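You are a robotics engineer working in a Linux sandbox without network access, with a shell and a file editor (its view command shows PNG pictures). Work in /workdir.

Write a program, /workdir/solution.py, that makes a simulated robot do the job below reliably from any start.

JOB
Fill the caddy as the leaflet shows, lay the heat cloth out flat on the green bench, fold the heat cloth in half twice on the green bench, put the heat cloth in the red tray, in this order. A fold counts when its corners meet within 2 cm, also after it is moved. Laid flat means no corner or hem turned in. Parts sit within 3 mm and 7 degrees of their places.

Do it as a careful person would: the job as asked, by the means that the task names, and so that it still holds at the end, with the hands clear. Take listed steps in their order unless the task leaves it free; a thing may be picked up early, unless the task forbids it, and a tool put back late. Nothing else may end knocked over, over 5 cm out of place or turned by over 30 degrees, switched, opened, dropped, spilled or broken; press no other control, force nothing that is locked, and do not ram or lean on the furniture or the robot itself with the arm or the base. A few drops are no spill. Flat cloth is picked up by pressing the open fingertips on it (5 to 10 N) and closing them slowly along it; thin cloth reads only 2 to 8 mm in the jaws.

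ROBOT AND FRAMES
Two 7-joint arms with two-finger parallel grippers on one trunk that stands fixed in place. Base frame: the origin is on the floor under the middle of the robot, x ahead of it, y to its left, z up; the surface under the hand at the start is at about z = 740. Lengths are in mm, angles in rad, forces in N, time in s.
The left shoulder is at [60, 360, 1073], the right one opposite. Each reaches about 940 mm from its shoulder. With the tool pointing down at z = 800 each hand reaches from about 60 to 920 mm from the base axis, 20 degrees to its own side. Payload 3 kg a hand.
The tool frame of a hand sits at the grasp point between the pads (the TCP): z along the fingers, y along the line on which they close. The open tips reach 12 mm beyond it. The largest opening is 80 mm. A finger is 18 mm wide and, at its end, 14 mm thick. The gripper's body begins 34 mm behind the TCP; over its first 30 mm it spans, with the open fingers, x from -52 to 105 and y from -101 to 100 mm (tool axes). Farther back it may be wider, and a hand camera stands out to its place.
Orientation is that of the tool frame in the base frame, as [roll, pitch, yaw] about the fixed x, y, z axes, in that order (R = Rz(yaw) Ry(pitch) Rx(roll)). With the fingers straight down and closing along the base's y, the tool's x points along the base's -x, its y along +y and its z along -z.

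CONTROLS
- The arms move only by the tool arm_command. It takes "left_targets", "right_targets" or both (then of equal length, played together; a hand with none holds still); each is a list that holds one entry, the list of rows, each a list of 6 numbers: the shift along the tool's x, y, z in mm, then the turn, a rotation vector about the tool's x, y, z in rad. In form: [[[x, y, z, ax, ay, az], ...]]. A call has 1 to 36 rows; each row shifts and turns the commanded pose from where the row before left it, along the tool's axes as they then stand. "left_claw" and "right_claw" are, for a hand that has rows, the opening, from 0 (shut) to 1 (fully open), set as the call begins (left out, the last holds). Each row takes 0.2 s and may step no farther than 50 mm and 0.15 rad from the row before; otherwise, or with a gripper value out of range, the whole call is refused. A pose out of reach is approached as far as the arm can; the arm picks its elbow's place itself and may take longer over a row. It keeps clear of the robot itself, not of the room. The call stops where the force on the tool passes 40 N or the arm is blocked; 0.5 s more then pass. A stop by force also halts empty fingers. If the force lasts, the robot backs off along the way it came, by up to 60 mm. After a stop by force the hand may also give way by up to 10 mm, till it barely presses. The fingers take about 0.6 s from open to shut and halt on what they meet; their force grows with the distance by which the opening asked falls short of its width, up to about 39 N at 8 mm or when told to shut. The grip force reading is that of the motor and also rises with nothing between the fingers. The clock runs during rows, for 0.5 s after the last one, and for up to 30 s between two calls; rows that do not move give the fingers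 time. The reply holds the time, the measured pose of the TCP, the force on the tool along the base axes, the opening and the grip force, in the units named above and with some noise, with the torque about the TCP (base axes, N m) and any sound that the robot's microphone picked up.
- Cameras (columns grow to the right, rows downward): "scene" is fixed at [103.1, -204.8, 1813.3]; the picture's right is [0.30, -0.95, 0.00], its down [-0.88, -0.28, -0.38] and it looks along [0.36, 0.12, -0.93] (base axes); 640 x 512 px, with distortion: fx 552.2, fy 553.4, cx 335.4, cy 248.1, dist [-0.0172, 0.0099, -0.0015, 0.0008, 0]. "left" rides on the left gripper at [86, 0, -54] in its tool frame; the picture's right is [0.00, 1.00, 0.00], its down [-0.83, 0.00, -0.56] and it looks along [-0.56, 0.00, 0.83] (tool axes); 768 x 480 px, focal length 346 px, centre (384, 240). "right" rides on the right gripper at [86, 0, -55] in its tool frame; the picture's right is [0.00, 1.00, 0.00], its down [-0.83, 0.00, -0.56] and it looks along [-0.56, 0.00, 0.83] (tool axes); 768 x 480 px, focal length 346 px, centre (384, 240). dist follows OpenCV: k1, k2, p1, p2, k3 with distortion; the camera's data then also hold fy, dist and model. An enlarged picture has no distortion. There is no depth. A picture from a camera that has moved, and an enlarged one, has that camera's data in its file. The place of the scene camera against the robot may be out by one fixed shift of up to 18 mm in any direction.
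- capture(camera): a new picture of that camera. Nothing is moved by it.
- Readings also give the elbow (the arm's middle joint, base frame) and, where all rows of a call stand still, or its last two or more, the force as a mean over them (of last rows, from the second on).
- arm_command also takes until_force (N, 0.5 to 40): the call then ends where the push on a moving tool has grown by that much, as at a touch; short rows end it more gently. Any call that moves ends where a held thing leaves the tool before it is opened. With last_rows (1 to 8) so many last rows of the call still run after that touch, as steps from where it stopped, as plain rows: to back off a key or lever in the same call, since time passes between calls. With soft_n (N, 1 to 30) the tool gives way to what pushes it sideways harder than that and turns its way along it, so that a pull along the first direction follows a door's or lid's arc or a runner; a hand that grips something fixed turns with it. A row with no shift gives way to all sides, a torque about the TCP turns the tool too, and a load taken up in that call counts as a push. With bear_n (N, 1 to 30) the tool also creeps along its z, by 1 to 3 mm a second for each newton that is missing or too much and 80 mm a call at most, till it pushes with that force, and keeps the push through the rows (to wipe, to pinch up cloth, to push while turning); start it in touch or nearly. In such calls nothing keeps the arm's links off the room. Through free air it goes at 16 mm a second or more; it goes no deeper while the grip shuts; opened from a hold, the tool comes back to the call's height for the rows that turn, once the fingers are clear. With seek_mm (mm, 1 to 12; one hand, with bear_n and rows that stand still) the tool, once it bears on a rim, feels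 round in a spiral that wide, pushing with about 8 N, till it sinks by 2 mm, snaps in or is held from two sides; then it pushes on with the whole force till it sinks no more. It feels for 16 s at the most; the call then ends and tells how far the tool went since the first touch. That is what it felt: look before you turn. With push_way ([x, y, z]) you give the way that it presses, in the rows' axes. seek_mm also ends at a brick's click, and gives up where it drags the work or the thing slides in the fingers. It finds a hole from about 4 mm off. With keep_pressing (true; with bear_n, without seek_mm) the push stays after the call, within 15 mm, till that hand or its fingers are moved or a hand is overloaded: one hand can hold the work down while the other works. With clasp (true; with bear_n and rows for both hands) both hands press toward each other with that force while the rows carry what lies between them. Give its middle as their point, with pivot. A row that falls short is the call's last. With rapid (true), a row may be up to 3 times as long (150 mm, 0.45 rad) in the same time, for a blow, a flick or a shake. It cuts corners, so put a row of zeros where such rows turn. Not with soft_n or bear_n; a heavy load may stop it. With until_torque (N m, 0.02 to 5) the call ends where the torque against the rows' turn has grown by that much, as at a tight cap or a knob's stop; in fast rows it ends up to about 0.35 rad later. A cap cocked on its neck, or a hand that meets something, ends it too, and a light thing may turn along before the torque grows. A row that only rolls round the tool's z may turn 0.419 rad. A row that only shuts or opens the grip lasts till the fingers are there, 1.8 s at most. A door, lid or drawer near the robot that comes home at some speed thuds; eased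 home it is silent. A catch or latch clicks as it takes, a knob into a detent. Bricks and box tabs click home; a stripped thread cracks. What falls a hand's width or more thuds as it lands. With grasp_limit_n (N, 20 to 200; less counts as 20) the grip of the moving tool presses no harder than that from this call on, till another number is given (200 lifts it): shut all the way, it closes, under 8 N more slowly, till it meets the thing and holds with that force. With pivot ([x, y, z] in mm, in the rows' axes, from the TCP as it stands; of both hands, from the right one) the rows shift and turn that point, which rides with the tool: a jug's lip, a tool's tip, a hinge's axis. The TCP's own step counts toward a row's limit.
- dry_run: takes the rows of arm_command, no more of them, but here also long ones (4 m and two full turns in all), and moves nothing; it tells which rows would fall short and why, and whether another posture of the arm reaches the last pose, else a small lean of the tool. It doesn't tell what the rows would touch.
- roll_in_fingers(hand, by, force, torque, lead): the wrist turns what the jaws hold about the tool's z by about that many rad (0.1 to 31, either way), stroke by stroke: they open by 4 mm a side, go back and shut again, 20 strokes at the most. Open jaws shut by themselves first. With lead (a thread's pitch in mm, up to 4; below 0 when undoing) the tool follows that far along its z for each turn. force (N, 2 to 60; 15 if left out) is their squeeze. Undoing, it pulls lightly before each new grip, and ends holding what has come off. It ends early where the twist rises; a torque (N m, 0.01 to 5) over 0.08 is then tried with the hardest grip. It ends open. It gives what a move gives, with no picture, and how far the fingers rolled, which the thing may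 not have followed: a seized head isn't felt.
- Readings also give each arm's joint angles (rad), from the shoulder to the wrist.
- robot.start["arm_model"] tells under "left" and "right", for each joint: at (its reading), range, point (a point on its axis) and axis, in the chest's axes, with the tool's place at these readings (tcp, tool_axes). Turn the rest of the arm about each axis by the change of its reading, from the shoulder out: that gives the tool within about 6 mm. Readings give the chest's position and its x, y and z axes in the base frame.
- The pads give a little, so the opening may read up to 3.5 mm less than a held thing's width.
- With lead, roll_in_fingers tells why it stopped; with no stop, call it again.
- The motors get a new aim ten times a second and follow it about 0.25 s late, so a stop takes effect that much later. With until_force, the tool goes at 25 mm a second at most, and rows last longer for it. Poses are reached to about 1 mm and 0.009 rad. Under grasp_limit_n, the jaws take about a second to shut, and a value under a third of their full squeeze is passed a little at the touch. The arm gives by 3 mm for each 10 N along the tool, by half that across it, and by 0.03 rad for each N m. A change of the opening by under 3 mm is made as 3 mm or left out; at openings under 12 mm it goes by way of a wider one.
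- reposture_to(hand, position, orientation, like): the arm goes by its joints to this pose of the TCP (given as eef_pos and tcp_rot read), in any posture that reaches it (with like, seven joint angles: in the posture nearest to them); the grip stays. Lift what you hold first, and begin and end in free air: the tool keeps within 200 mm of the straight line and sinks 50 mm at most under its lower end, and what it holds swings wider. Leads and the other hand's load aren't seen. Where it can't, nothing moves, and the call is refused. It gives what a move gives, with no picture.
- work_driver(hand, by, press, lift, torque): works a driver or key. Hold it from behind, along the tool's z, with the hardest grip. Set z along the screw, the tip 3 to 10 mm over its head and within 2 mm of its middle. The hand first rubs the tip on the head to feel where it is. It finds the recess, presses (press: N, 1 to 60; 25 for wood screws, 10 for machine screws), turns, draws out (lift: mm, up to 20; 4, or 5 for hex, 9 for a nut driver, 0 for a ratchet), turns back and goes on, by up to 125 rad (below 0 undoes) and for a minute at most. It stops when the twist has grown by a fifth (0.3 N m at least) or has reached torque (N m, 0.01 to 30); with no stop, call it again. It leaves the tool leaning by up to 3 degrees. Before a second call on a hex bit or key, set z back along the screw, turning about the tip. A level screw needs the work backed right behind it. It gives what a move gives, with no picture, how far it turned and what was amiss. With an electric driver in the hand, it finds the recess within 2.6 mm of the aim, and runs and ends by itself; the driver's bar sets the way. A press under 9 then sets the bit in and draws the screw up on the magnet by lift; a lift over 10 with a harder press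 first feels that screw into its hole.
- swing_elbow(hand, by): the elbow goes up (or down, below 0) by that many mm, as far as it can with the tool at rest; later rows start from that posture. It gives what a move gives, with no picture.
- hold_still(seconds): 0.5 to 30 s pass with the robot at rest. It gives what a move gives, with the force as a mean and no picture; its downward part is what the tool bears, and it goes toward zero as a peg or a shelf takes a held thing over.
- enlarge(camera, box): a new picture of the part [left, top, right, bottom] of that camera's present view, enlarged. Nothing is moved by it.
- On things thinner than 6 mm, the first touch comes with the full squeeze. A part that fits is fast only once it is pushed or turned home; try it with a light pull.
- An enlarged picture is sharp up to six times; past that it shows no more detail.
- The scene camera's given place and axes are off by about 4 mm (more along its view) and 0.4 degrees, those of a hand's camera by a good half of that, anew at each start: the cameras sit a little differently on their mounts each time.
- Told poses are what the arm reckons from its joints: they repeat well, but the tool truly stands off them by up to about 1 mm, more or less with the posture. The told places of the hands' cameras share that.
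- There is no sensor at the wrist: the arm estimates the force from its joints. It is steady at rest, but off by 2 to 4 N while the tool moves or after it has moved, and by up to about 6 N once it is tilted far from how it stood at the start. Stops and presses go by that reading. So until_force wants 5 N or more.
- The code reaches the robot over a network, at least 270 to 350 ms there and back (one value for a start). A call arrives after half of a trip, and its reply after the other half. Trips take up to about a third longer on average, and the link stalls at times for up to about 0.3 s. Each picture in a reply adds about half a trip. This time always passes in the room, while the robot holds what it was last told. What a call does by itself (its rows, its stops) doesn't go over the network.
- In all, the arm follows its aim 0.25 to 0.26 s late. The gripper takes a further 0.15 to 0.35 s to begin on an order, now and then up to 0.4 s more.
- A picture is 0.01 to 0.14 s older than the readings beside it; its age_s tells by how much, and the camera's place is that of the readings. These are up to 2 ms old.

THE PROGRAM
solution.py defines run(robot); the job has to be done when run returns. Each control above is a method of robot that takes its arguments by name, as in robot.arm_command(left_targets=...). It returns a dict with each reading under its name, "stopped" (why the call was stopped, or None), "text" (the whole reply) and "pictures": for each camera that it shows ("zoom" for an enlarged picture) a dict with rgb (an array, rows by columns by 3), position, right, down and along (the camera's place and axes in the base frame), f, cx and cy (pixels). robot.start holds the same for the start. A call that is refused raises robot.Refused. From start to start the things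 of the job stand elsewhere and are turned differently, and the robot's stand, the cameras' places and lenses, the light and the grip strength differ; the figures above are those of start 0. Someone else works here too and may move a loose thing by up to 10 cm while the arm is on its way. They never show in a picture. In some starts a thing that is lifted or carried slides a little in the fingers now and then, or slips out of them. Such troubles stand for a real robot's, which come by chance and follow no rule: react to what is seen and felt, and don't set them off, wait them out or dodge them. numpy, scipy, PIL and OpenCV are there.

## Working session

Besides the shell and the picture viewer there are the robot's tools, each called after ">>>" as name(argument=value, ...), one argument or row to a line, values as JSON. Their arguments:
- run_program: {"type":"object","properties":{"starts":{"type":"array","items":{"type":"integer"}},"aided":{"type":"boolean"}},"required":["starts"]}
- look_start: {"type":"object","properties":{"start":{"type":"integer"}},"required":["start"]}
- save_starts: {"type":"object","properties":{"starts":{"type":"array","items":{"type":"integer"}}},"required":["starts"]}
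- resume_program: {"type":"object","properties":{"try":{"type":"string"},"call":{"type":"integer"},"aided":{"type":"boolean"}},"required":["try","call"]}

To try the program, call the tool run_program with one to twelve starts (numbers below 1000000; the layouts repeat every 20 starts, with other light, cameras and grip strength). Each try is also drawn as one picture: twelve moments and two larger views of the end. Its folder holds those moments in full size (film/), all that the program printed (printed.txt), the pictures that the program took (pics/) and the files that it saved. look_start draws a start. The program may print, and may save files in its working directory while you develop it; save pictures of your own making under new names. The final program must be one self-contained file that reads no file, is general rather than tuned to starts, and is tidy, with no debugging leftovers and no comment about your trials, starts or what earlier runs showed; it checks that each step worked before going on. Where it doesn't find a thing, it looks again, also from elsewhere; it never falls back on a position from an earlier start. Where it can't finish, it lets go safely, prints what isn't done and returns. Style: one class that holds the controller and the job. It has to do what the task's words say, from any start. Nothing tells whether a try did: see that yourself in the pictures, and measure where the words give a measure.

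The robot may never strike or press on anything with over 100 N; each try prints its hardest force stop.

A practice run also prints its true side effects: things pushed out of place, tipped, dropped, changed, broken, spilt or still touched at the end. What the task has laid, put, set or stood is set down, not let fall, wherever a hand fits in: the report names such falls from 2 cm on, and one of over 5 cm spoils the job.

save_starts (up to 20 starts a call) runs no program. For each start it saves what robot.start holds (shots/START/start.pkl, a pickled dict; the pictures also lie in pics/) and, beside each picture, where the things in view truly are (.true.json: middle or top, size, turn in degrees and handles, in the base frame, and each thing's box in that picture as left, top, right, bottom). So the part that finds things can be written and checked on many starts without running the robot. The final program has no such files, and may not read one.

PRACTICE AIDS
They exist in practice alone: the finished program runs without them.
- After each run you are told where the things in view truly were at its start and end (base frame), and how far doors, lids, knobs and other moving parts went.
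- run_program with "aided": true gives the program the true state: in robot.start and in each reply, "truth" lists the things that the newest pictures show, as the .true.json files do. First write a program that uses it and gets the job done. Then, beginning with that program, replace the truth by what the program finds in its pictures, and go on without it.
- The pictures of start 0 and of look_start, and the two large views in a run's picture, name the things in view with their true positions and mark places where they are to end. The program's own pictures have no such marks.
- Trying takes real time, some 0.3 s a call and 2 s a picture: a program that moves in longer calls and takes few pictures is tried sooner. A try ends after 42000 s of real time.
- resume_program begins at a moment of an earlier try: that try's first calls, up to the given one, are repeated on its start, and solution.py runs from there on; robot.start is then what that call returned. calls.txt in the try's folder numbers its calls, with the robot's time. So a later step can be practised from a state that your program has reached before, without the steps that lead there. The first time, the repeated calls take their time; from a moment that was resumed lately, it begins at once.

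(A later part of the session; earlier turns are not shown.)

```bash
cd /workdir && for r in 150 151 152; do for d in runs/${r}_start*; do [ -f $d/log.txt ] && { echo == $d; grep -E " stack" $d/log.txt | sed 's/  */ /g' | cut -c1-100 | head -6; }; done; done | head -50; cat dev/SN.py | head -30; cat dev/CALL.sh
```

```text
== runs/150_start240
[806] stack 0 45 [-11 0 -4 -16] [12 0 4 29] [3 0 2 7] 34 34 3.9
== runs/151_start240
== runs/152_start300
[704] stack 0 45 [-1 0 3 -7] [-4 0 -1 4] [0 2 3 6] 12 11 5.4
== runs/152_start301
[731] stack 0 -45 [1 0 3 0] [0 0 1 4] [0 2 3 6] 8 5 4.6
== runs/152_start302
[1882] stack 0 -45 [-2 0 7 5] [ 2 0 -10 -8] [ 0 2 4 18] 22 15 4.5
== runs/152_start303
[878] stack 0 45 [-11 0 3 -10] [ 4 0 -13 -2] [0 0 3 6] 23 22 4.3
== runs/152_start304
== runs/152_start305
== runs/152_start306
[1142] stack 0 -45 [1 0 3 0] [ 4 0 -1 3] [0 2 3 4] 6 5 4.5
== runs/152_start307
[1923] stack 0 45 [-4 0 2 -9] [-1 0 -8 0] [ 0 6 7 18] 19 13 5.0
== runs/152_start308
== runs/152_start309
[1267] stack 0 -45 [-1 0 10 2] [ 6 0 -9 -9] [ 0 4 5 19] 25 18 4.9
== runs/152_start310
[1139] stack 0 45 [-3 0 -2 -7] [ 5 0 8 15] [ 6 7 8 12] 18 17 5.6
== runs/152_start313
[1645] stack 0 45 [-6 0 -1 -6] [11 0 0 5] [ 0 5 10 14] 16 13 4.4
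import sys,glob,cv2,numpy as np,os
# SN.py W C pattern [run]
d=sorted(glob.glob('/workdir/runs/'+(sys.argv[4] if len(sys.argv)>4 else '')+'*'))[-1]; W,C=int(sys.argv[1]),int(sys.argv[2])
F=sorted(glob.glob(f'{d}/snap{sys.argv[3]}.png')); ims=[]
for f in F:
    im=cv2.imread(f); h,w=im.shape[:2]; im=im[:,(w-h)//2:(w+h)//2]; im=cv2.resize(im,(W,W),interpolation=cv2.INTER_AREA); im=(255*(im/255)**0.75).astype(np.uint8); cv2.putText(im,f[-7:-4],(3,16),0,0.55,(0,255,255),1); ims.append(im)
ims+=[ims[0]*0]*(-len(ims)%C); cv2.imwrite('/workdir/v/m.png',np.vstack([np.hstack(ims[i:i+C]) for i in range(0,len(ims),C)]))
#!/bin/bash
# call number right after the first fold-2 pinch
for d in /workdir/runs/$1_start*; do python - $d <<'P'
import sys,re
L=open(sys.argv[1]+'/log.txt').read()
if 'quarter to' in L:
    seg=re.split(r'\] (?:soft|stack)',L[L.index('quarter to'):])[0]; t=float(re.findall(r'\[(\d+)\] pinch',seg)[-1])
    C=[l.split() for l in open(sys.argv[1]+'/calls.txt')]
    print(sys.argv[1].split('/')[-1],min((c for c in C if c[-1]=='arm_command'),key=lambda c:abs(float(c[1])-t-0.15))[0],end='; ')
P
done
```

```bash
cd /workdir && wc -l src/*.py src/final/run.py && cat src/70_fold.py
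```

```text
   504 src/10_vision.py
   166 src/20_hand.py
   251 src/30_cloth_vision.py
   421 src/35_cloth_plans.py
   194 src/40_control.py
   328 src/50_caddy.py
   350 src/60_cloth.py
   206 src/70_fold.py
    19 src/final/run.py
  2439 total

    # ------------------------------------------------------------ folding the cloth

    def halve(self, cloth):
        """Make the first fold: lift the cloth by its middle line and lay the hanging halves down together.

        Gives the pose at which it was laid, which points at the crease. None if it failed.
        """
        hands = list(SHOULDERS)
        held = unit(sum((place - cloth.centre for place in self.released), np.zeros(2)))
        plan = self.approach(halving_plans(find_middles(cloth)[0], held, self.free_room, self.obstacles()))
        self.show(cloth, plan, 'HALVE')
        if plan is None:
            self.relay(cloth, hem_choices(cloth, find_holds(cloth)))
            return None
        self.note('halve to', plan.place, self.mark('inner', plan.below))
        if len(self.pinch(plan.poses, dict.fromkeys(hands, 4))) < 2:
            self.undo_pinch(plan.poses, 45)
            self.rise(hands)
            self.move(plan.back)
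            return None
        if not self.lead_in_legs(plan.paths, ((1, 15, 0), (2, 25, 4), (2, 35, 0), (2, 18, 0))):
            self.put_cloth_down()
            return None
        self.grip(hands, 30, rows=2)
        self.move({hand: path[7] for hand, path in plan.paths.items()}, step=5)
        self.grip(hands, 0, rows=2)
        self.move({hand: path[8:] for hand, path in plan.paths.items()}, step=3)
        self.note('ironed', self.truth(), [self.width(h) for h in hands])
        self.release(hands, 14)
        return plan.place

    def loosen(self, hand):
        """Ease the grip on a ridge of cloth till it is light."""
        for _ in range(3):
            for opening in (12, 4.4):
                self.grip([hand], opening, rows=3)
                self.readings = self.robot.hold_still(seconds=1.5)
            self.note('soft', self.width(hand), self.readings[hand + '_finger_force'])
            if self.readings[hand + '_finger_force'] < 14:
                break

    def quarter(self, cloth, crease):
        """Make the second fold, with one hand at the first crease, where a pinch takes both layers.

        The grip is light, so that the layers can settle on each other.
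        It ends beside the tray's own place and points at it. Gives the plan, or None if it failed.
        """
        hands, (middle, inward) = ['right'], side_toward(cloth, crease)
        tracks = drawing_tracks(self.bench, self.tray_home, self.room_at)
        plan = self.approach(islice(quartering_plans(middle, inward, tracks, self.obstacles()), 60))
        self.show(cloth, plan, 'QUARTER')
        if plan is None:
            return None
        self.note('quarter to', plan.place, plan.poses['right'], plan.lay[0], self.mark('lower', plan.poses['right'][3] - plan.lay[-1][3] + plan.place[2], plan))
        for nearer, force in ((0, 7), (4, 9), (7, 7)):
            poses = {'right': plan.poses['right'] - np.r_[inward * nearer, 0, 0, 0, 0]}
            if self.pinch(poses, {'right': 10}, force) and 2.8 < self.width('right') < 6.5:
                break
            self.undo_pinch(poses, 42)
        else:
            self.rise(hands)
            return None
        self.loosen('right')
        legs = (2, 16, 0), (1, 25, 6), (len(plan.lay) - 13, 12, 2), (12, 15, 0), (5, 4, 3)
        if not self.lead_in_legs(plan.paths, legs):
            self.put_cloth_down()
            return None
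        self.stack(0)
        self.release(hands, 18)
        self.note('quartered', self.truth())
        return plan

    def in_tray(self, points):
        return np.abs(turned(points - self.tray[:2], -self.tray[2])).max() < 118

    def see_corner(self, corner, hand):
        """How ragged a loose corner of the folded cloth is, from straight above."""
        view = self.look_from(corner.place, 1230, 34, LOOKING[hand], at(corner.place, BENCH), 105, hand)
        for thing in self.things():
            hide(view, thing)
        self.note('ragged', self.nv, corner.place.round(), round(bearing(corner.way)), raggedness(view, corner, 4 * self.in_tray(corner.place)), corner.height)
        return raggedness(view, corner, 4 * self.in_tray(corner.place))

    def see_folded(self, place, layers, most, stroke=True):
        """The cloth that lies at a pose in so many layers, or None if a loose corner is more ragged than the most.

        Loose corners that stand up are first stroked down.
        """
        cloth = self.see_cloth(place[:2])
        self.report(cloth, 2 * CLOTH / layers, place[2])
        if not is_oblong(cloth, 2 * CLOTH / layers):
            return None
        corners = loose_corners(cloth, place[2])
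        curls = [corner for corner in corners if stroke and corner.height > 12]
        for curl in curls:
            flaw = Record(place=curl.place - curl.way * 8, way=curl.way, lack=12)
            self.rub(cloth, stroking(flaw) + (0, 0, layers - 1), curl.way)
        if curls:
            return self.see_folded(place, layers, most, False)
        return cloth if all(self.see_corner(corner, self.viewer(place[:2])) < most for corner in corners) else None

    def stow(self, cloth, angle, twist):
        """Take the folded cloth by the fin at its closed corner, and draw it over the rim into the tray.

        First the tray is brought back, as far as it leaves room for the fingers.
        Gives the pose at which the cloth should then lie, which points at the closed corner.
        """
        corners = fit_quadrangle(cloth.outline)
        corner, outward = corners[(corners @ heading(angle)).argmax()], -side_toward(cloth, angle + twist)[1]
        angle = bearing(outward) - twist
        foot = corner - heading(angle - twist) * 19 - outward * 14
        self.note('fin', foot, 'corner', corner, 'angle', angle)
        self.slide_tray(np.clip(self.tray_home[1] + 136 - min(corner[1], foot[1] + 46 * outward[1]), 0, 52))
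        plan = self.approach(stowing_plans(foot, outward, angle, self.tray))
        self.show(cloth, plan, 'STOW')
        if plan is None:
            return np.append(cloth.centre, angle)
        pose, path = plan.poses['right'], plan.paths['right']
        if self.move({'right': pose + (0, 0, 25, 0, 0, 0)}, step=20) and self.move({'right': pose}, step=5, rest=2):
            for opening, back in ((24, 5), (13, 10)):
                self.move({'right': pose - np.r_[outward * back, 0, 0, 0, 0]}, step=3, opening=opening, rest=1)
            self.move({'right': plan.grip}, step=3, rest=1)
            self.shut(['right'])
            self.note('fin held', self.width('right'), self.truth())
        if self.has_cloth('right') and self.width('right') > 2.8:
            if self.move({'right': path[:-1]}, step=16) and self.has_cloth('right'):
                self.move({'right': path[-1]}, step=6, rest=1)
        self.note('drawn', self.width('right'), self.truth(), path[-1])
        end = self.pose('right')
        angle += end[3] - plan.grip[3]
        self.release(['right'], 18)
        return np.append(end[:2] - heading(angle) * 95, angle)

    def slide_tray(self, aside):
        """Push the tray with the open fingers, till it stands so far to the right of its own place.

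        They push its left wall, or, for a short way back, its right one from outside, leaning away from the hand rail.
        """
        for _ in range(3):
            shift = turned(self.tray_home[:2] - (0, aside) - self.tray[:2], -self.tray[2])[1]
            if abs(shift) < 9:
                return
            way, wall = np.sign(shift), -113 if shift > 0 and self.tray[1] > self.tray_home[1] - 65 else 113
            start, end, clear = (tool_pose(placed((0, wall - 11 * way + y), self.tray), BENCH + 26, self.tray[2] + 90,
                                           18 * (wall < 0)) for y in (-14 * way, shift, shift - 8 * way))
            for hand in SHOULDERS:
                self.park(hand)
            self.reach('right', raised(start, 830), 930, 70)
            if self.move({'right': start}, step=5, until_force=10):
                self.move({'right': [end, clear]}, step=8)
            self.rise(['right'])
            self.see_tray()
            self.note('tray', self.tray, self.tray_home, aside)

    def make_room(self):
        """Slide the tray aside for a while, and choose where to spread the cloth."""
        self.slide_tray(90)
        self.square = work_square(self.free_room, self.obstacles())
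        self.note('square', self.square, self.tray)

    def fold_and_stow(self, cloth):
        """Fold the flat cloth twice and put it in the tray. False as soon as a step has gone wrong."""
        place = self.halve(cloth)
        if place is None:
            return False
        cloth = self.see_folded(place, 2, 26, stroke=False)
        plan = cloth and self.quarter(cloth, place[2])
        if plan:
            place = plan.place
            for moves in range(3):
                cloth = self.see_folded(place, 4, 20, stroke=not moves)
                if cloth is None:
                    break
                if self.in_tray(cloth.outline):
                    return True
                if moves < 2:
                    place = self.stow(cloth, place[2], plan.twist)
        self.unfold(place, 140 if plan else 50)
        return False

    def tidy_cloth(self):
        """Spread the cloth, fold it twice and put it in the tray. After a mishap, spread it anew."""
        self.see_tray()
        for hand in SHOULDERS:
            self.align_camera(hand)
        self.see_tray()
        self.tray_home = self.tray
        self.make_room()
        for attempt in range(8):
            self.note('ATTEMPT', attempt)
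            cloth = self.spread_cloth()
            save_state(self)
            if self.fold_and_stow(cloth):
                return
        raise Unfinished('the cloth is not folded and in the tray')

    def clear_hands(self):
        """Set down whatever is still held, bring the tray back to its place, and take the hands away."""
        if self.square is not None:
            self.put_cloth_down()
            self.slide_tray(0)
        elif self.held and self.holds(self.held):
            self.set_down(self.held, self.pose('left')[4])
        for hand in SHOULDERS:
            self.park(hand)
```

```bash
cd /workdir && cat src/60_cloth.py
```

```text
    # ------------------------------------------------------------ handling the cloth

    def free_room(self, cells):
        """How far places are from the things on the bench and from its edge."""
        return np.minimum(self.room_at(cells), -gap(self.bench, cells))

    def spot_cloth(self):
        """The rough place of the cloth, from wide views."""
        cells = grid((150, -700), (1000, 700), 5)
        views = [self.look_from(place, 1230) for place in ((520, 150), (520, -80))]
        for view, thing in product(views, self.things()):
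            hide(view, thing)
        mask = largest(heap(views, cells, self.bench))
        return cells[mask].mean(0) if mask.any() else self.tray[:2]

    def see_tray(self):
        """Measure the tray's place again, with the right camera; at first also that end of the bench."""
        views = [self.look_from(self.tray[:2] + shift, 1230, hand='right') for shift in ((30, 250), (30, 0))]
        if self.tray_home is None:
            self.cameras['right'].cast = views[0].cast = views[1].cast = colour_cast(views)
            self.bench = box((0, 0, 0), (self.bench[:, 0].min(), find_bench(views)[:, 1].min()), self.bench.max(0))
        self.tray = find_tray(views, self.bench)

    def align_camera(self, hand):
        """Correct the place of a hand's camera, by looking down at the bench both ways round."""
        place = (SHOULDERS[hand][:2] + (420, 0)) * (1, 0.45)
        yaw = bearing(place - SHOULDERS[hand][:2])
        views = [self.look_from(place, 1230, 34, yaw + turn, hand=hand) for turn in (90, -90)]
        shift = mounting_shift(views, grid(place - 300, place + 300, 1.5))
        self.note('aligned', hand, shift)
        self.cameras[hand].error[:2] += shift

    def viewer(self, place):
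        """The hand whose camera looks best at a place."""
        return 'left' if norm(place - self.tray[:2]) > 170 else 'right'

    def see_cloth(self, place):
        """The cloth from three places above it. Follows it if it is not where it was expected."""
        for _ in range(4):
            hand = self.viewer(place)
            yaw = LOOKING[hand]
            views = [self.look_from(place + turned(offset, yaw), 1230, pitch, yaw, at(place, BENCH), 255, hand)
                     for *offset, pitch in ((150, -115, 46), (150, 115, 46), (20, 0, 34))]
            for view, thing in product(views, self.things()):
                hide(view, thing)
            cells = grid(place - 260, place + 260, 1.25)
            cloth = find_cloth(views, cells, gap(self.bench, cells) < -3)
            self.note('cloth', cloth and (cloth.centre, cloth.share))
            if cloth is None:
                place = self.spot_cloth()
                continue
            cloth.views = views
            middle = (cloth.outline.min(0) + cloth.outline.max(0)) / 2
            if norm(middle - place) < 20 or norm(cloth.outline - place).max() < 250:
                break
            place = middle
        if cloth is None:
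            raise Unfinished('the cloth was not found')
        return cloth

    def has_cloth(self, hand):
        return 0.9 < self.width(hand) < 13

    def approach(self, plans):
        """Bring the open hands over the pinches of the first plan that the arms can follow.

        Gives that plan, with the hands' way back.
        """
        for hand in SHOULDERS:
            self.park(hand)
        for plan in plans:
            paths = {hand: self.way(hand, self.pose(hand), raised(pose, 880), 960) for hand, pose in plan.poses.items()}
            rows, onward = self.steps(paths, 40), getattr(plan, 'paths', plan.poses)
            if hands_apart(rows) and self.can_follow(
                    {hand: np.vstack([paths[hand], pose, onward[hand]]) for hand, pose in plan.poses.items()}):
                plan.back = dict(zip(paths, self.steps(paths, 48)[::-1].swapaxes(0, 1)))
                if self.move(paths, opening={hand: pinch.opening for hand, pinch in plan.pinches.items()}, rest=1):
                    for hand in paths:
                        self.raise_elbow(hand)
                    return plan
                for hand in SHOULDERS:
                    self.park(hand)
        return None

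    def touch(self, poses, heights, step=15):
        """Lower hands over the cloth's heights to their poses on the bench, the last bit slowly."""
        def above(rises):
            return {hand: [pose + (0, 0, rise, 0, 0, 0) for rise in rises(hand)] for hand, pose in poses.items()}

        if not self.move(above(lambda hand: [8 + heights[hand]]), step=step):
            return False
        self.move(above(lambda hand: [4, 2.8, 1.8, 0.8, 0, -0.6, -1.2]), step=4, until_force=25)
        return True

    def pinch(self, poses, heights, force=7):
        """Raise a ridge of cloth between the pressed fingertips, ease off and shut them on it.

        Gives the hands that then hold it.
        """
        if not self.touch(poses, heights):
            return []
        self.grip(poses, None, rows=3, bear_n=force)
        pressed = {hand: self.pose(hand) for hand in poses}
        self.grip(poses, np.clip(0.42 * min(map(self.width, poses)), 14, 20), rows=2, bear_n=force)
        rise = 2.0 if self.readings['stopped'] else 2 + 0.3 * force  # a stop takes the give out of the arms
        self.move({hand: pose + (0, 0, rise, 0, 0, 0) for hand, pose in pressed.items()}, step=4, rest=2)
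        self.shut(poses)
        return [hand for hand in poses if self.has_cloth(hand)]

    def shut(self, hands):
        """Shut the fingers. Those that halt with little force get a new start."""
        for last in (False, False, True):
            self.grip(hands, 0, rows=2)
            self.note('pinch', [(h, self.pose(h)[2].round(1), self.width(h), self.readings[h + '_finger_force']) for h in hands])
            hands = [hand for hand in hands if self.readings[hand + '_finger_force'] < 9]
            if last or not hands:
                break
            self.grip(hands, 13, rows=2)

    def undo_pinch(self, poses, opening):
        """Open the fingers and lift them a little. A ridge that they held is drawn flat again."""
        holding = {hand: pose for hand, pose in poses.items() if self.has_cloth(hand)}
        if holding:
            self.grip(holding, 13, rows=2)
            self.move({hand: self.pose(hand) + (0, 0, 1, 0, 0, 0) for hand in holding}, rest=1)  # a hand that gave way returns
            if self.touch(holding, dict.fromkeys(holding, -4), 2):
                self.grip(holding, None, rows=3, bear_n=7)
                self.grip(holding, opening, rows=2, bear_n=7)
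        self.move({hand: self.pose(hand) + (0, 0, 20, 0, 0, 0) for hand in poses}, step=6)
        self.grip(poses, opening, rows=3)

    def release(self, hands, opening=36):
        """Let go of the cloth and rise from it slowly."""
        self.released = [self.pose(hand)[:2] for hand in hands]
        self.grip(hands, opening, rows=2)
        self.rise(hands)

    def rise(self, hands):
        self.move({hand: [self.pose(hand) + (0, 0, 15, 0, 0, 0)] for hand in hands}, step=5)
        self.move({hand: [raised(self.pose(hand), 900)] for hand in hands}, step=22)

    def lift_cloth(self, paths):
        """Lift the cloth along the paths, slowly at first. False if it was lost or the way was barred."""
        return (self.move({hand: path[0] for hand, path in paths.items()}, step=22)
                and self.move({hand: path[1:] for hand, path in paths.items()}, rest=1)
                and all(map(self.has_cloth, paths)))

    def lead(self, paths, step, rest=0):
        """Lead the held cloth along paths. False if it was lost or the way was barred.

        A light grip may be reported as lost while the cloth is still between the fingers; then the move goes on.
        Where an arm falls short, it goes on with its elbow raised.
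        """
        for _ in range(12):
            rows = self.steps(paths, step)
            if not all(map(self.has_cloth, paths)):
                break
            if self.move(paths, step=step, rest=rest):
                return True
            if 'out of reach' in self.readings['text']:
                for hand in paths:
                    self.raise_elbow(hand)
            elif 'left the tool' not in self.readings['text']:
                break
            reached = norm(rows - list(map(self.pose, paths))).sum(1).argmin()
            paths = dict(zip(paths, rows[min(reached + 1, len(rows) - 1):].swapaxes(0, 1)))
        return False

    def lead_in_legs(self, paths, legs):
        """Lead the held cloth along paths, in legs of (poses, step, rest). False if it was lost or the way was barred."""
        ends = np.cumsum([leg[0] for leg in legs])
        return all(self.lead({hand: path[end - count:end] for hand, path in paths.items()}, step, rest)
                   for end, (count, step, rest) in zip(ends, legs))

    def lay_with_both(self, hem_side, flip, bundled):
        """Stretch the cloth that hangs from both hands and lay it on the work square, turned over if asked.

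        The pinched hem is on its far side (1) or its near one (-1).
        """
        def swing(place, height, span):
            return swinging_paths(self.poses(), [(*place, height, turn, span)])

        middle, turn = self.square[:2], self.square[2]
        loose = self.move(swing(middle, HANG, 400 if bundled else CLOTH - 2 * INSET + 8), step=2.5, until_force=6)
        taut = station_of(self.poses())[4] - (0 if loose else 12)
        self.note('taut', taut, [(self.width(h), self.force(h)) for h in SHOULDERS])
        if not all(map(self.has_cloth, SHOULDERS)):
            return
        hem = across(heading(turn)) * np.linspace(-CLOTH / 2, CLOTH / 2, 11)[:, None]
        way, spans = -hem_side if flip else hem_side, np.arange(taut, min(taut, 290) - 1, -50)
        for side, reach, aside, span, most in product((way, -way), range(124, 0, -12), (0, -20), spans, (430, 380)):
            ahead = heading(turn) * side
            end = placed((reach * side, aside), self.square)
            run = next((run for run in range(most, 330, -10) if self.room_at(end - ahead * run + hem).min() > 5), 330)
            start = swing(end - ahead * run, HANG - 15, span)
            paths = {hand: laying_path(hand, pose[:2], pose[3], -ahead * run, 1066, self.obstacles(), pose[4] * (span < 260))
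                     for hand, pose in facing((*end, 900, turn, span)).items()}
            if all(path is not None for path in paths.values()) and self.can_follow(
                    {hand: np.vstack([start[hand], path]) for hand, path in paths.items()}):
                self.note('lay', side, reach, run, aside, span, side != hem_side)
                if self.lead(start, 30):
                    self.lay(paths, side == hem_side)
                return

    def lay(self, paths, hem_ahead):
        """Let the hanging cloth come to rest at the start of the paths, lay it down along them, and let go.

        A pinched hem that is ahead would fall under the cloth. So it is drawn out and pressed flat.
        """
        if self.lead_in_legs(paths, ((1, 30, 3), (2, 20, 0), (3, 48, 0), (1, 10, 0))) and hem_ahead:
            self.note('laid', [self.width(h) for h in paths])
            ends = {hand: path[-1] - (0, 0, 5, 0, 0, 0) for hand, path in paths.items()}
            self.undo_pinch(ends, 54)
            self.grip(ends, 0, rows=2)
            if not any(map(self.has_cloth, paths)):
                self.move({hand: smoothing_path(end, unit((end - paths[hand][-2])[:2])) for hand, end in ends.items()},
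                          step=4, until_force=25)
        if all(self.pose(hand)[2] < BENCH + 60 for hand in paths):
            self.release(paths, 36 * any(map(self.has_cloth, paths)))

    def lay_with_one(self, hand):
        """Lift the cloth by one point and lay it across the work square. If that fails, let it sink there."""
        self.park(OTHER[hand])
        self.lift_cloth(lifting_paths({hand: self.pose(hand)}, self.square))
        middle, angles = self.square[:2], self.square[2] + np.array([45, -45, 20, -20, 0]) * (1 if hand == 'left' else -1)
        paths = (laying_path(hand, middle + heading(angle) * reach, angle, -(reach + 270) * heading(angle), 1210, self.obstacles())
                 for reach in range(220, 0, -30) for angle in angles)
        for path in islice((path for path in paths if path is not None and self.can_follow({hand: path})), 1):
            self.note('one', path[-1], path[0])
            self.lay({hand: path}, False)
        if self.has_cloth(hand):
            self.note('SINK')
            self.travel(hand, air_pose(hand, middle, BENCH + 50, self.pose(hand)[3]), 1000)
            self.release([hand])

    def put_cloth_down(self):
        """If the cloth is still held, lay it out with one hand."""
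        holding = list(filter(self.has_cloth, SHOULDERS))
        if holding:
            self.grip(holding, 0, rows=2)
            self.grip([OTHER[holding[-1]]], 50, rows=2)
            self.lay_with_one(holding[-1])

    def rub(self, cloth, spots, way):
        """Lead shut fingertips along a track over the cloth."""
        plan = self.approach(rubbing_plans(cloth, spots, way, self.obstacles()))
        if plan is None:
            return
        self.show(cloth, plan, 'rub')
        if self.touch(plan.poses, dict.fromkeys(plan.poses, 4)):
            self.move({plan.hand: plan.track}, step=4, until_force=25)
            self.note('rubstop', self.readings['stopped'])
        self.rise(plan.poses)
        self.move(plan.back)
        self.note('rubbed', self.truth())

    def relay(self, cloth, choices, flip=False):
        """Take the cloth by the pinches of one of the choices and lay it out, turned over if asked.

        Gives the pinches by which it was held, or None if it was left as it lay, since one missed.
        """
        choices = [(worth - 0.4 * sum(norm(pinch.place - spot) < 45 for pinch in pinches for spot in self.avoided), pinches)
                   for worth, pinches in choices]
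        plan = self.approach(spreading_plans(choices, self.square, self.obstacles()))
        if plan is None:
            raise Unfinished('the cloth is out of reach')
        self.show(cloth, plan, ('FLIP ' if flip else '') + ' '.join(f'{p.kind[:2]}{p.worth:.1f}' for h, p in sorted(plan.pinches.items())))
        self.note('kinds', {hand: pinch.kind for hand, pinch in plan.pinches.items()})
        hands = self.pinch(plan.poses, {hand: 0.6 * height_near(cloth, pose[:2], 25) for hand, pose in plan.poses.items()})
        if len(hands) < len(plan.poses) and not (hands and len(self.avoided) > 3):
            self.avoided += [pinch.place for hand, pinch in plan.pinches.items() if hand not in hands]
            self.undo_pinch(plan.poses, 36)
            self.rise(plan.poses)
            self.move(plan.back)
            return None
        if len(hands) == 2 and self.lift_cloth(plan.paths):
            *middle, _, angle, _ = station_of(plan.poses)
            self.lay_with_both(1 if (middle - cloth.centre) @ heading(angle) > 0 else -1, flip, self.released and cloth.share < 0.7)
        self.put_cloth_down()
        self.avoided = [self.pose(hand)[:2] for hand in hands if plan.pinches[hand].kind == 'hem']
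        return plan.pinches

    def unfold(self, place, spread):
        """Open a fold that went wrong and lies at a pose, by the top layer.

        One hand takes it farthest from the creases, the other at most a spread nearer.
        """
        self.make_room()
        for deep in (1, 2, 1, 2):
            cloth = self.see_cloth(place[:2])
            holds = find_holds(cloth, deep)
            depths = np.array([hold.place @ heading(place[2]) + 15 * (hold.angle > 125) for hold in holds])
            for hold, depth in zip(holds, depths - depths.min()):
                hold.vain, hold.inset = depth > 50, 14
            holds, self.avoided = list(compress(holds, depths < depths.min() + spread)), []
            with suppress(Unfinished):
                if self.relay(cloth, hem_choices(cloth, holds)):
                    return

    def spread_cloth(self):
        """Lay the cloth out and rub it smooth till it lies flat.

        It is held by ever better holds, and at last by two corners. Where that opens nothing, two layers may
        have been held, and the next holds are deep. A steep tent is pressed open. What is turned in underneath is
        left to trail once more; if it stays, the cloth is laid the other side up, where it can be stroked open.
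        """
        def tries(flaw):
            return [old for old in rubbed if norm(flaw.place - old.place) < 30 and flaw.way @ old.way > 0.3
                    and max(flaw.lack, flaw.height) > 0.7 * max(old.lack, old.height)]

        def chances(flaw):
            if not flipped and (flat and flaw.lack < 7 and flaw.height < 14 if flaw.tent else flaw.height < 9):
                return 0
            return 1 if flat or flaw.lack < 5 else 3 if flaw.height > 11 else 2

        place, rubbed, hung, share, flip, flipped = self.spot_cloth(), [], 0, 0, False, False
        for _ in range(80):
            cloth = self.see_cloth(place)
            place, flaws = cloth.centre, find_flaws(cloth)
            self.note('flaws', is_flat(cloth), [(f.place.round(), round(f.lack), round(f.height), round(f.thickness), 'T' * bool(f.tent), len(tries(f))) for f in flaws])
            worst = max(flaws, key=lambda flaw: flaw.lack, default=None)
            lack = worst.lack if worst else 0
            nearly = cloth.share > 0.8 and lack < 75
            flat = is_flat(cloth) and lack < 13 and all(flaw.height < 25 for flaw in flaws)
            due = [flaw for flaw in flaws if len(tries(flaw)) < chances(flaw)]
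            if nearly and due and len(rubbed) < 12 and (hung or flat):
                flaw = min(due, key=lambda flaw: len(tries(flaw)))
                flaw.stroked = not tries(flaw)[-1].stroked if tries(flaw) and flipped else flip or not flaw.tent
                self.rub(cloth, stroking(flaw) if flaw.stroked else pressing(flaw), flaw.way)
                rubbed.append(flaw)
            elif flat:
                self.show(cloth, None, 'FLAT')
                return cloth
            else:
                pressed_in = bool(worst and tries(worst) and (lack < 30 or worst.height < 12))
                flip = nearly and hung + pressed_in > 1
                bundled = cloth.share < 0.45 and self.released
                deep = abs(cloth.share - share) < 0.04 and share < 0.7 and not bundled
                holds = find_holds(cloth, deep)
                for hold in holds:
                    hold.worth *= 0.75 if nearly and lack > 9 and (hold.place - worst.place) @ worst.way > -60 else 1
                    hold.vain = cloth.share < 0.7 and any(norm(hold.place - spot) < 55 for spot in self.released)
                pinches = self.relay(cloth, bundle_choices(cloth, holds, self.released) if bundled else hem_choices(cloth, holds), flip)
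                if pinches:
                    corners = [pinch.place for pinch in pinches.values() if pinch.kind == 'corner']
                    wide = len(corners) == 2 and norm(corners[0] - corners[1]) > 245 and cloth.share > 0.45
                    place, rubbed, hung = self.square[:2], [], 1 if flip else hung + (wide and not deep or nearly)
                    share, flipped = 0 if deep else cloth.share, flipped or flip
        raise Unfinished('the cloth could not be laid flat')
```

```bash
cd /workdir && cat src/40_control.py; cat src/final/run.py; cat build.sh
```

```text
class Unfinished(Exception):
    """A step of the job could not be done."""


class Job:
    """The controller of both arms, and the job that it does with them."""

    def __init__(self, robot):
        self.robot = robot
        self.readings = robot.hold_still(seconds=0.5)
        self.cameras = {hand: self.camera_on(hand) for hand in SHOULDERS}
        self.parking = {'left': tool_pose((400, 330), 1080, -40), 'right': tool_pose((400, -350), 1080, 20)}
        self.bench = self.leaflet = self.tray = self.tray_home = self.caddy = self.covered = self.square = None
        self.held = None   # the part that was last taken
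        self.loose = []    # parts that stand on the bench
        self.seated = []   # parts that stand in the caddy
        self.failures = []  # poses of parts, and of the tool, at which a part could not be taken
        self.avoided = []  # places at which a pinch caught no cloth, or did no good
        self.released = []  # places at which the cloth was last let go

    # ------------------------------------------------------------ moving

    def pose(self, hand):
        """The tool's pose, with its yaw counted on through the turns that the wrist has made."""
        turn = Rotation.from_euler('xyz', self.readings[hand + '_tcp_rot']) * DOWN.inv()
        pose = np.r_[self.readings[hand + '_eef_pos'], turn.as_euler('ZYX', degrees=True)]
        twist = np.degrees(self.readings[hand + '_joint angles'][6]) * (1 if hand == 'left' else -1)
        rough = bearing(wrist_offset(hand, pose)) + twist
        pose[3] = rough + wrap(pose[3] - rough)
        return pose

    def poses(self):
        return {hand: self.pose(hand) for hand in SHOULDERS}

    def width(self, hand):
        return self.readings[hand + '_gripper_width']

    def force(self, hand):
        return np.array(self.readings[hand + '_wrist_force'])

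    def steps(self, paths, step):
        """The hands' common way through their paths, as poses by row and hand. All end together."""
        ways = [np.vstack([self.pose(hand), path]) for hand, path in paths.items()]
        corners = np.stack([np.pad(way, ((max(map(len, ways)) - len(way), 0), (0, 0)), 'edge') for way in ways], 1)
        poses = [corners[0]]
        for start, end in zip(corners, corners[1:]):
            turn = (orientation(start).inv() * orientation(start + (end - start) / 100)).magnitude() * 100
            count = max(norm(end[:, :3] - start[:, :3]).max() / step, turn.max() / 0.14, 0.5)
            poses.extend(np.linspace(start, end, int(np.ceil(count)) + 1)[1:])
        return np.array(poses)

    def move(self, paths, step=48.0, opening=None, rest=0, **options):
        """Lead each hand through its pose or list of poses. False if stopped or left short."""
        poses = self.steps(paths, step)
        poses = np.concatenate([poses] + [poses[-1:]] * rest)
        for first in range(0, len(poses) - 1, 36):
            command = dict(options)
            for index, hand in enumerate(paths):
                command[hand + '_targets'] = [rows_between(poses[first:first + 37, index])]
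                if opening is not None:
                    command[hand + '_claw'] = (opening[hand] if isinstance(opening, dict) else opening) / 80
            self.readings = self.robot.arm_command(**command)
            goals = poses[first:first + 37][-1]
            missed = max(norm(self.pose(hand)[:3] - goal[:3]) for hand, goal in zip(paths, goals))
            if self.readings['stopped'] or missed > 12:
                return False
        return True

    def grip(self, hands, opening, rows=1, **options):
        """Set the opening of hands that stand still, or with None keep it."""
        for hand in hands:
            options[hand + '_targets'] = [[[0.0] * 6] * rows]
            if opening is not None:
                options[hand + '_claw'] = opening / 80
        self.readings = self.robot.arm_command(**options)

    def can_follow(self, paths):
        """Whether the arms can go along these paths from where they are."""
        poses = self.steps(paths, 48.0)
        poses = poses[np.unique(np.linspace(0, len(poses) - 1, 37).astype(int))]
        rows = {hand + '_targets': [rows_between(poses[:, index])] for index, hand in enumerate(paths)}
        try:
            return 'every row is in reach' in self.robot.dry_run(**rows)['text']
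        except self.robot.Refused:
            return False

    def way(self, hand, start, goal, height):
        """Poses that lead up to a height at least, across within reach, and down to a goal."""
        def slow_climb(pose, top):  # among the things on the bench the rows are short
            return [raised(pose, level) for level in np.arange(pose[2] + 22, min(top - 10, 930), 22)]

        ends = raised([start, goal], 0)
        ends[:, 2] = np.maximum([start[2], goal[2]], height)
        count = 2 + int(max(norm(ends[1, :3] - ends[0, :3]) / 44, np.abs(ends[1, 3:] - ends[0, 3:]).sum() / 7.8))
        level = within_reach(hand, np.linspace(*ends, count))
        if self.leaflet is not None and height < LEAFLET_TOP + 40:
            if clearance(level, 60, leaflet_points(self.leaflet)).min() < 15:
                return self.way(hand, start, goal, height + 30)
        return np.vstack(slow_climb(start, ends[0, 2]) + [level] + slow_climb(goal, ends[1, 2])[::-1] + [goal])

    def travel(self, hand, goal, height, opening=None):
        """Go to a pose over the top of things, and come to rest there."""
        return self.move({hand: self.way(hand, self.pose(hand), goal, height)}, opening=opening, rest=1)

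    def reach(self, hand, goal, height, opening=None):
        """Travel with an empty hand. Where the arm is wound up or jams, give it its usual posture, then the other arm too."""
        for jammed in ([hand] * (self.winding(hand) > 1.5), [hand], [OTHER[hand], hand]):
            for arm in jammed:
                self.reset_posture(arm)
            if self.travel(hand, goal, height, opening):
                return
        raise Unfinished(f'the {hand} hand cannot get to {np.round(goal[:3])}')

    def winding(self, hand):
        """How far the upper arm is twisted. Much of that swings the elbow out when the arm is drawn in."""
        return abs(self.readings[hand + '_joint angles'][2])

    def reset_posture(self, hand):
        self.move({hand: within_reach(hand, raised([self.pose(hand)], max(self.pose(hand)[2], 1120)))})
        home = tool_pose(SHOULDERS[hand] + (400, 0, 0), 1120)
        with suppress(self.robot.Refused):
            self.readings = self.robot.reposture_to(
                hand=hand, position=home[:3].tolist(), orientation=orientation(home).as_euler('xyz').tolist(),
                like=[0.1, 0.0, 0.1, 2.2, 0.0, 1.0, 0.2])

    # ------------------------------------------------------------ looking

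    def tool(self, hand):
        return self.pose(hand)[:3], orientation(self.pose(hand))

    def camera_on(self, hand):
        """How a hand's camera sits on its tool."""
        view = make_view(self.robot.capture(camera=hand)['pictures'][hand], self.tool(hand), self.width(hand))
        tcp, turn = self.tool(hand)
        return Record(offset=turn.inv().apply(view.position - tcp), axes=turn.inv().as_matrix() @ view.axes,
                      focal=view.focal, centre=view.centre, size=np.array(view.rgb.shape[1::-1]),
                      error=np.zeros(6), cast=None)

    def look(self, hand, target=None, half=0.0):
        """A view of a hand's camera: all of it, or enlarged to a half width around a target."""
        camera, (tcp, turn) = self.cameras[hand], self.tool(hand)
        if target is None:
            picture = self.robot.capture(camera=hand)['pictures'][hand]
        else:
            local = (turn.inv().apply(target - tcp) - camera.offset) @ camera.axes
            size = np.minimum(camera.size * half * camera.focal / local[2] / camera.size[1], camera.size / 2)
            middle = np.clip(camera.centre + camera.focal * local[:2] / local[2], size, camera.size - size)
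            frame = np.r_[middle - size, middle + size].round().astype(int).tolist()
            picture = self.robot.enlarge(camera=hand, box=frame)['pictures']['zoom']
        view = make_view(picture, (tcp, turn), self.width(hand))
        view.cast = camera.cast
        mount(view, camera.error)
        return view

    def look_from(self, place, height, pitch=34.0, yaw=0.0, target=None, half=0.0, hand='left'):
        """A view with a hand's camera at a place; a pitch of 34 makes it look straight down."""
        if not self.has_cloth(OTHER[hand]):
            self.park(OTHER[hand])
        pose = pose_with(self.cameras[hand].offset, at(place, height), tool_pose(place, 0, yaw, pitch))
        self.reach(hand, within_reach(hand, pose[None])[0], min(pose[2], 1060), opening=80)
        return self.look(hand, target, half)

    def park(self, hand):
        """Take a hand out of the way; first straight away from the other one, if that is near."""
        pose, away = self.pose(hand), self.pose(hand)[:3] - self.pose(OTHER[hand])[:3]
        if norm(pose[:3] - self.parking[hand][:3]) > 20:
            if norm(away) < 230:
                aside = pose + np.r_[unit(away[:2]) * 100, 0, 0.4 * (OUTWARD[hand] - pose[3]), 0, 0]
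                self.travel(hand, raised(aside, max(pose[2], 930)), 930)
            self.raise_elbow(hand)
            self.reach(hand, self.parking[hand], 1000, opening=80)
            if self.winding(hand) > 0.6:
                self.reset_posture(hand)
                self.reach(hand, self.parking[hand], 1000)

    def raise_elbow(self, hand):
        """Swing an elbow that has strayed sideways back to the top."""
        sideways = across(unit(wrist_offset(hand, self.pose(hand))[:2]))
        if abs((self.readings[hand + '_elbow'] - SHOULDERS[hand])[:2] @ sideways) > 60:
            self.note('swing', hand, self.readings[hand + '_elbow'])
            with suppress(self.robot.Refused):
                self.readings = self.robot.swing_elbow(hand=hand, by=1400 - self.readings[hand + '_elbow'][2])
            self.note('swung', self.readings[hand + '_elbow'])

    def things(self, but=None):
        """Points on each thing that rises high above the bench."""
        return ([caddy_points(self.caddy), leaflet_points(self.leaflet)]
                + [part_points(part.name, part.pose) for part in self.loose if part is not but]
                + [part_points(part.name, self.hole_pose(part.hole), HOLE_FLOOR) for part in self.seated])

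    def obstacles(self, but=None):
        return np.vstack(self.things(but) + [tray_points(self.tray)])

    def work(self):
        """Do the steps of the job in their order. If one fails, say what is left undone."""
        steps = {'fill the caddy': self.fill_caddy, 'lay out, fold and put away the cloth': self.tidy_cloth}
        try:
            for name, step in list(steps.items()):
                step()
                del steps[name]
        except (Unfinished, self.robot.Refused) as trouble:
            print(f'Not done: {"; ".join(steps)} ({trouble}).')
        finally:
            try:
                self.clear_hands()
            except (Unfinished, self.robot.Refused) as trouble:
                print(f'Not done: clear the hands ({trouble}).')


def run(robot):
    Job(robot).work()
#!/bin/bash
# build.sh [dev-run-file]
cd /workdir
if [ -n "$1" ]; then cat src/*.py dev/hooks.py dev/$1.py > solution.py
else cat src/*.py src/final/run.py | grep -vE '^\s*(self\.(note|show|stack|report)\(|save_state\(|cloth\.views = )' | sed 's/for attempt in range/for _ in range/' > solution.py; fi
python -m py_compile solution.py && wc -l solution.py
```

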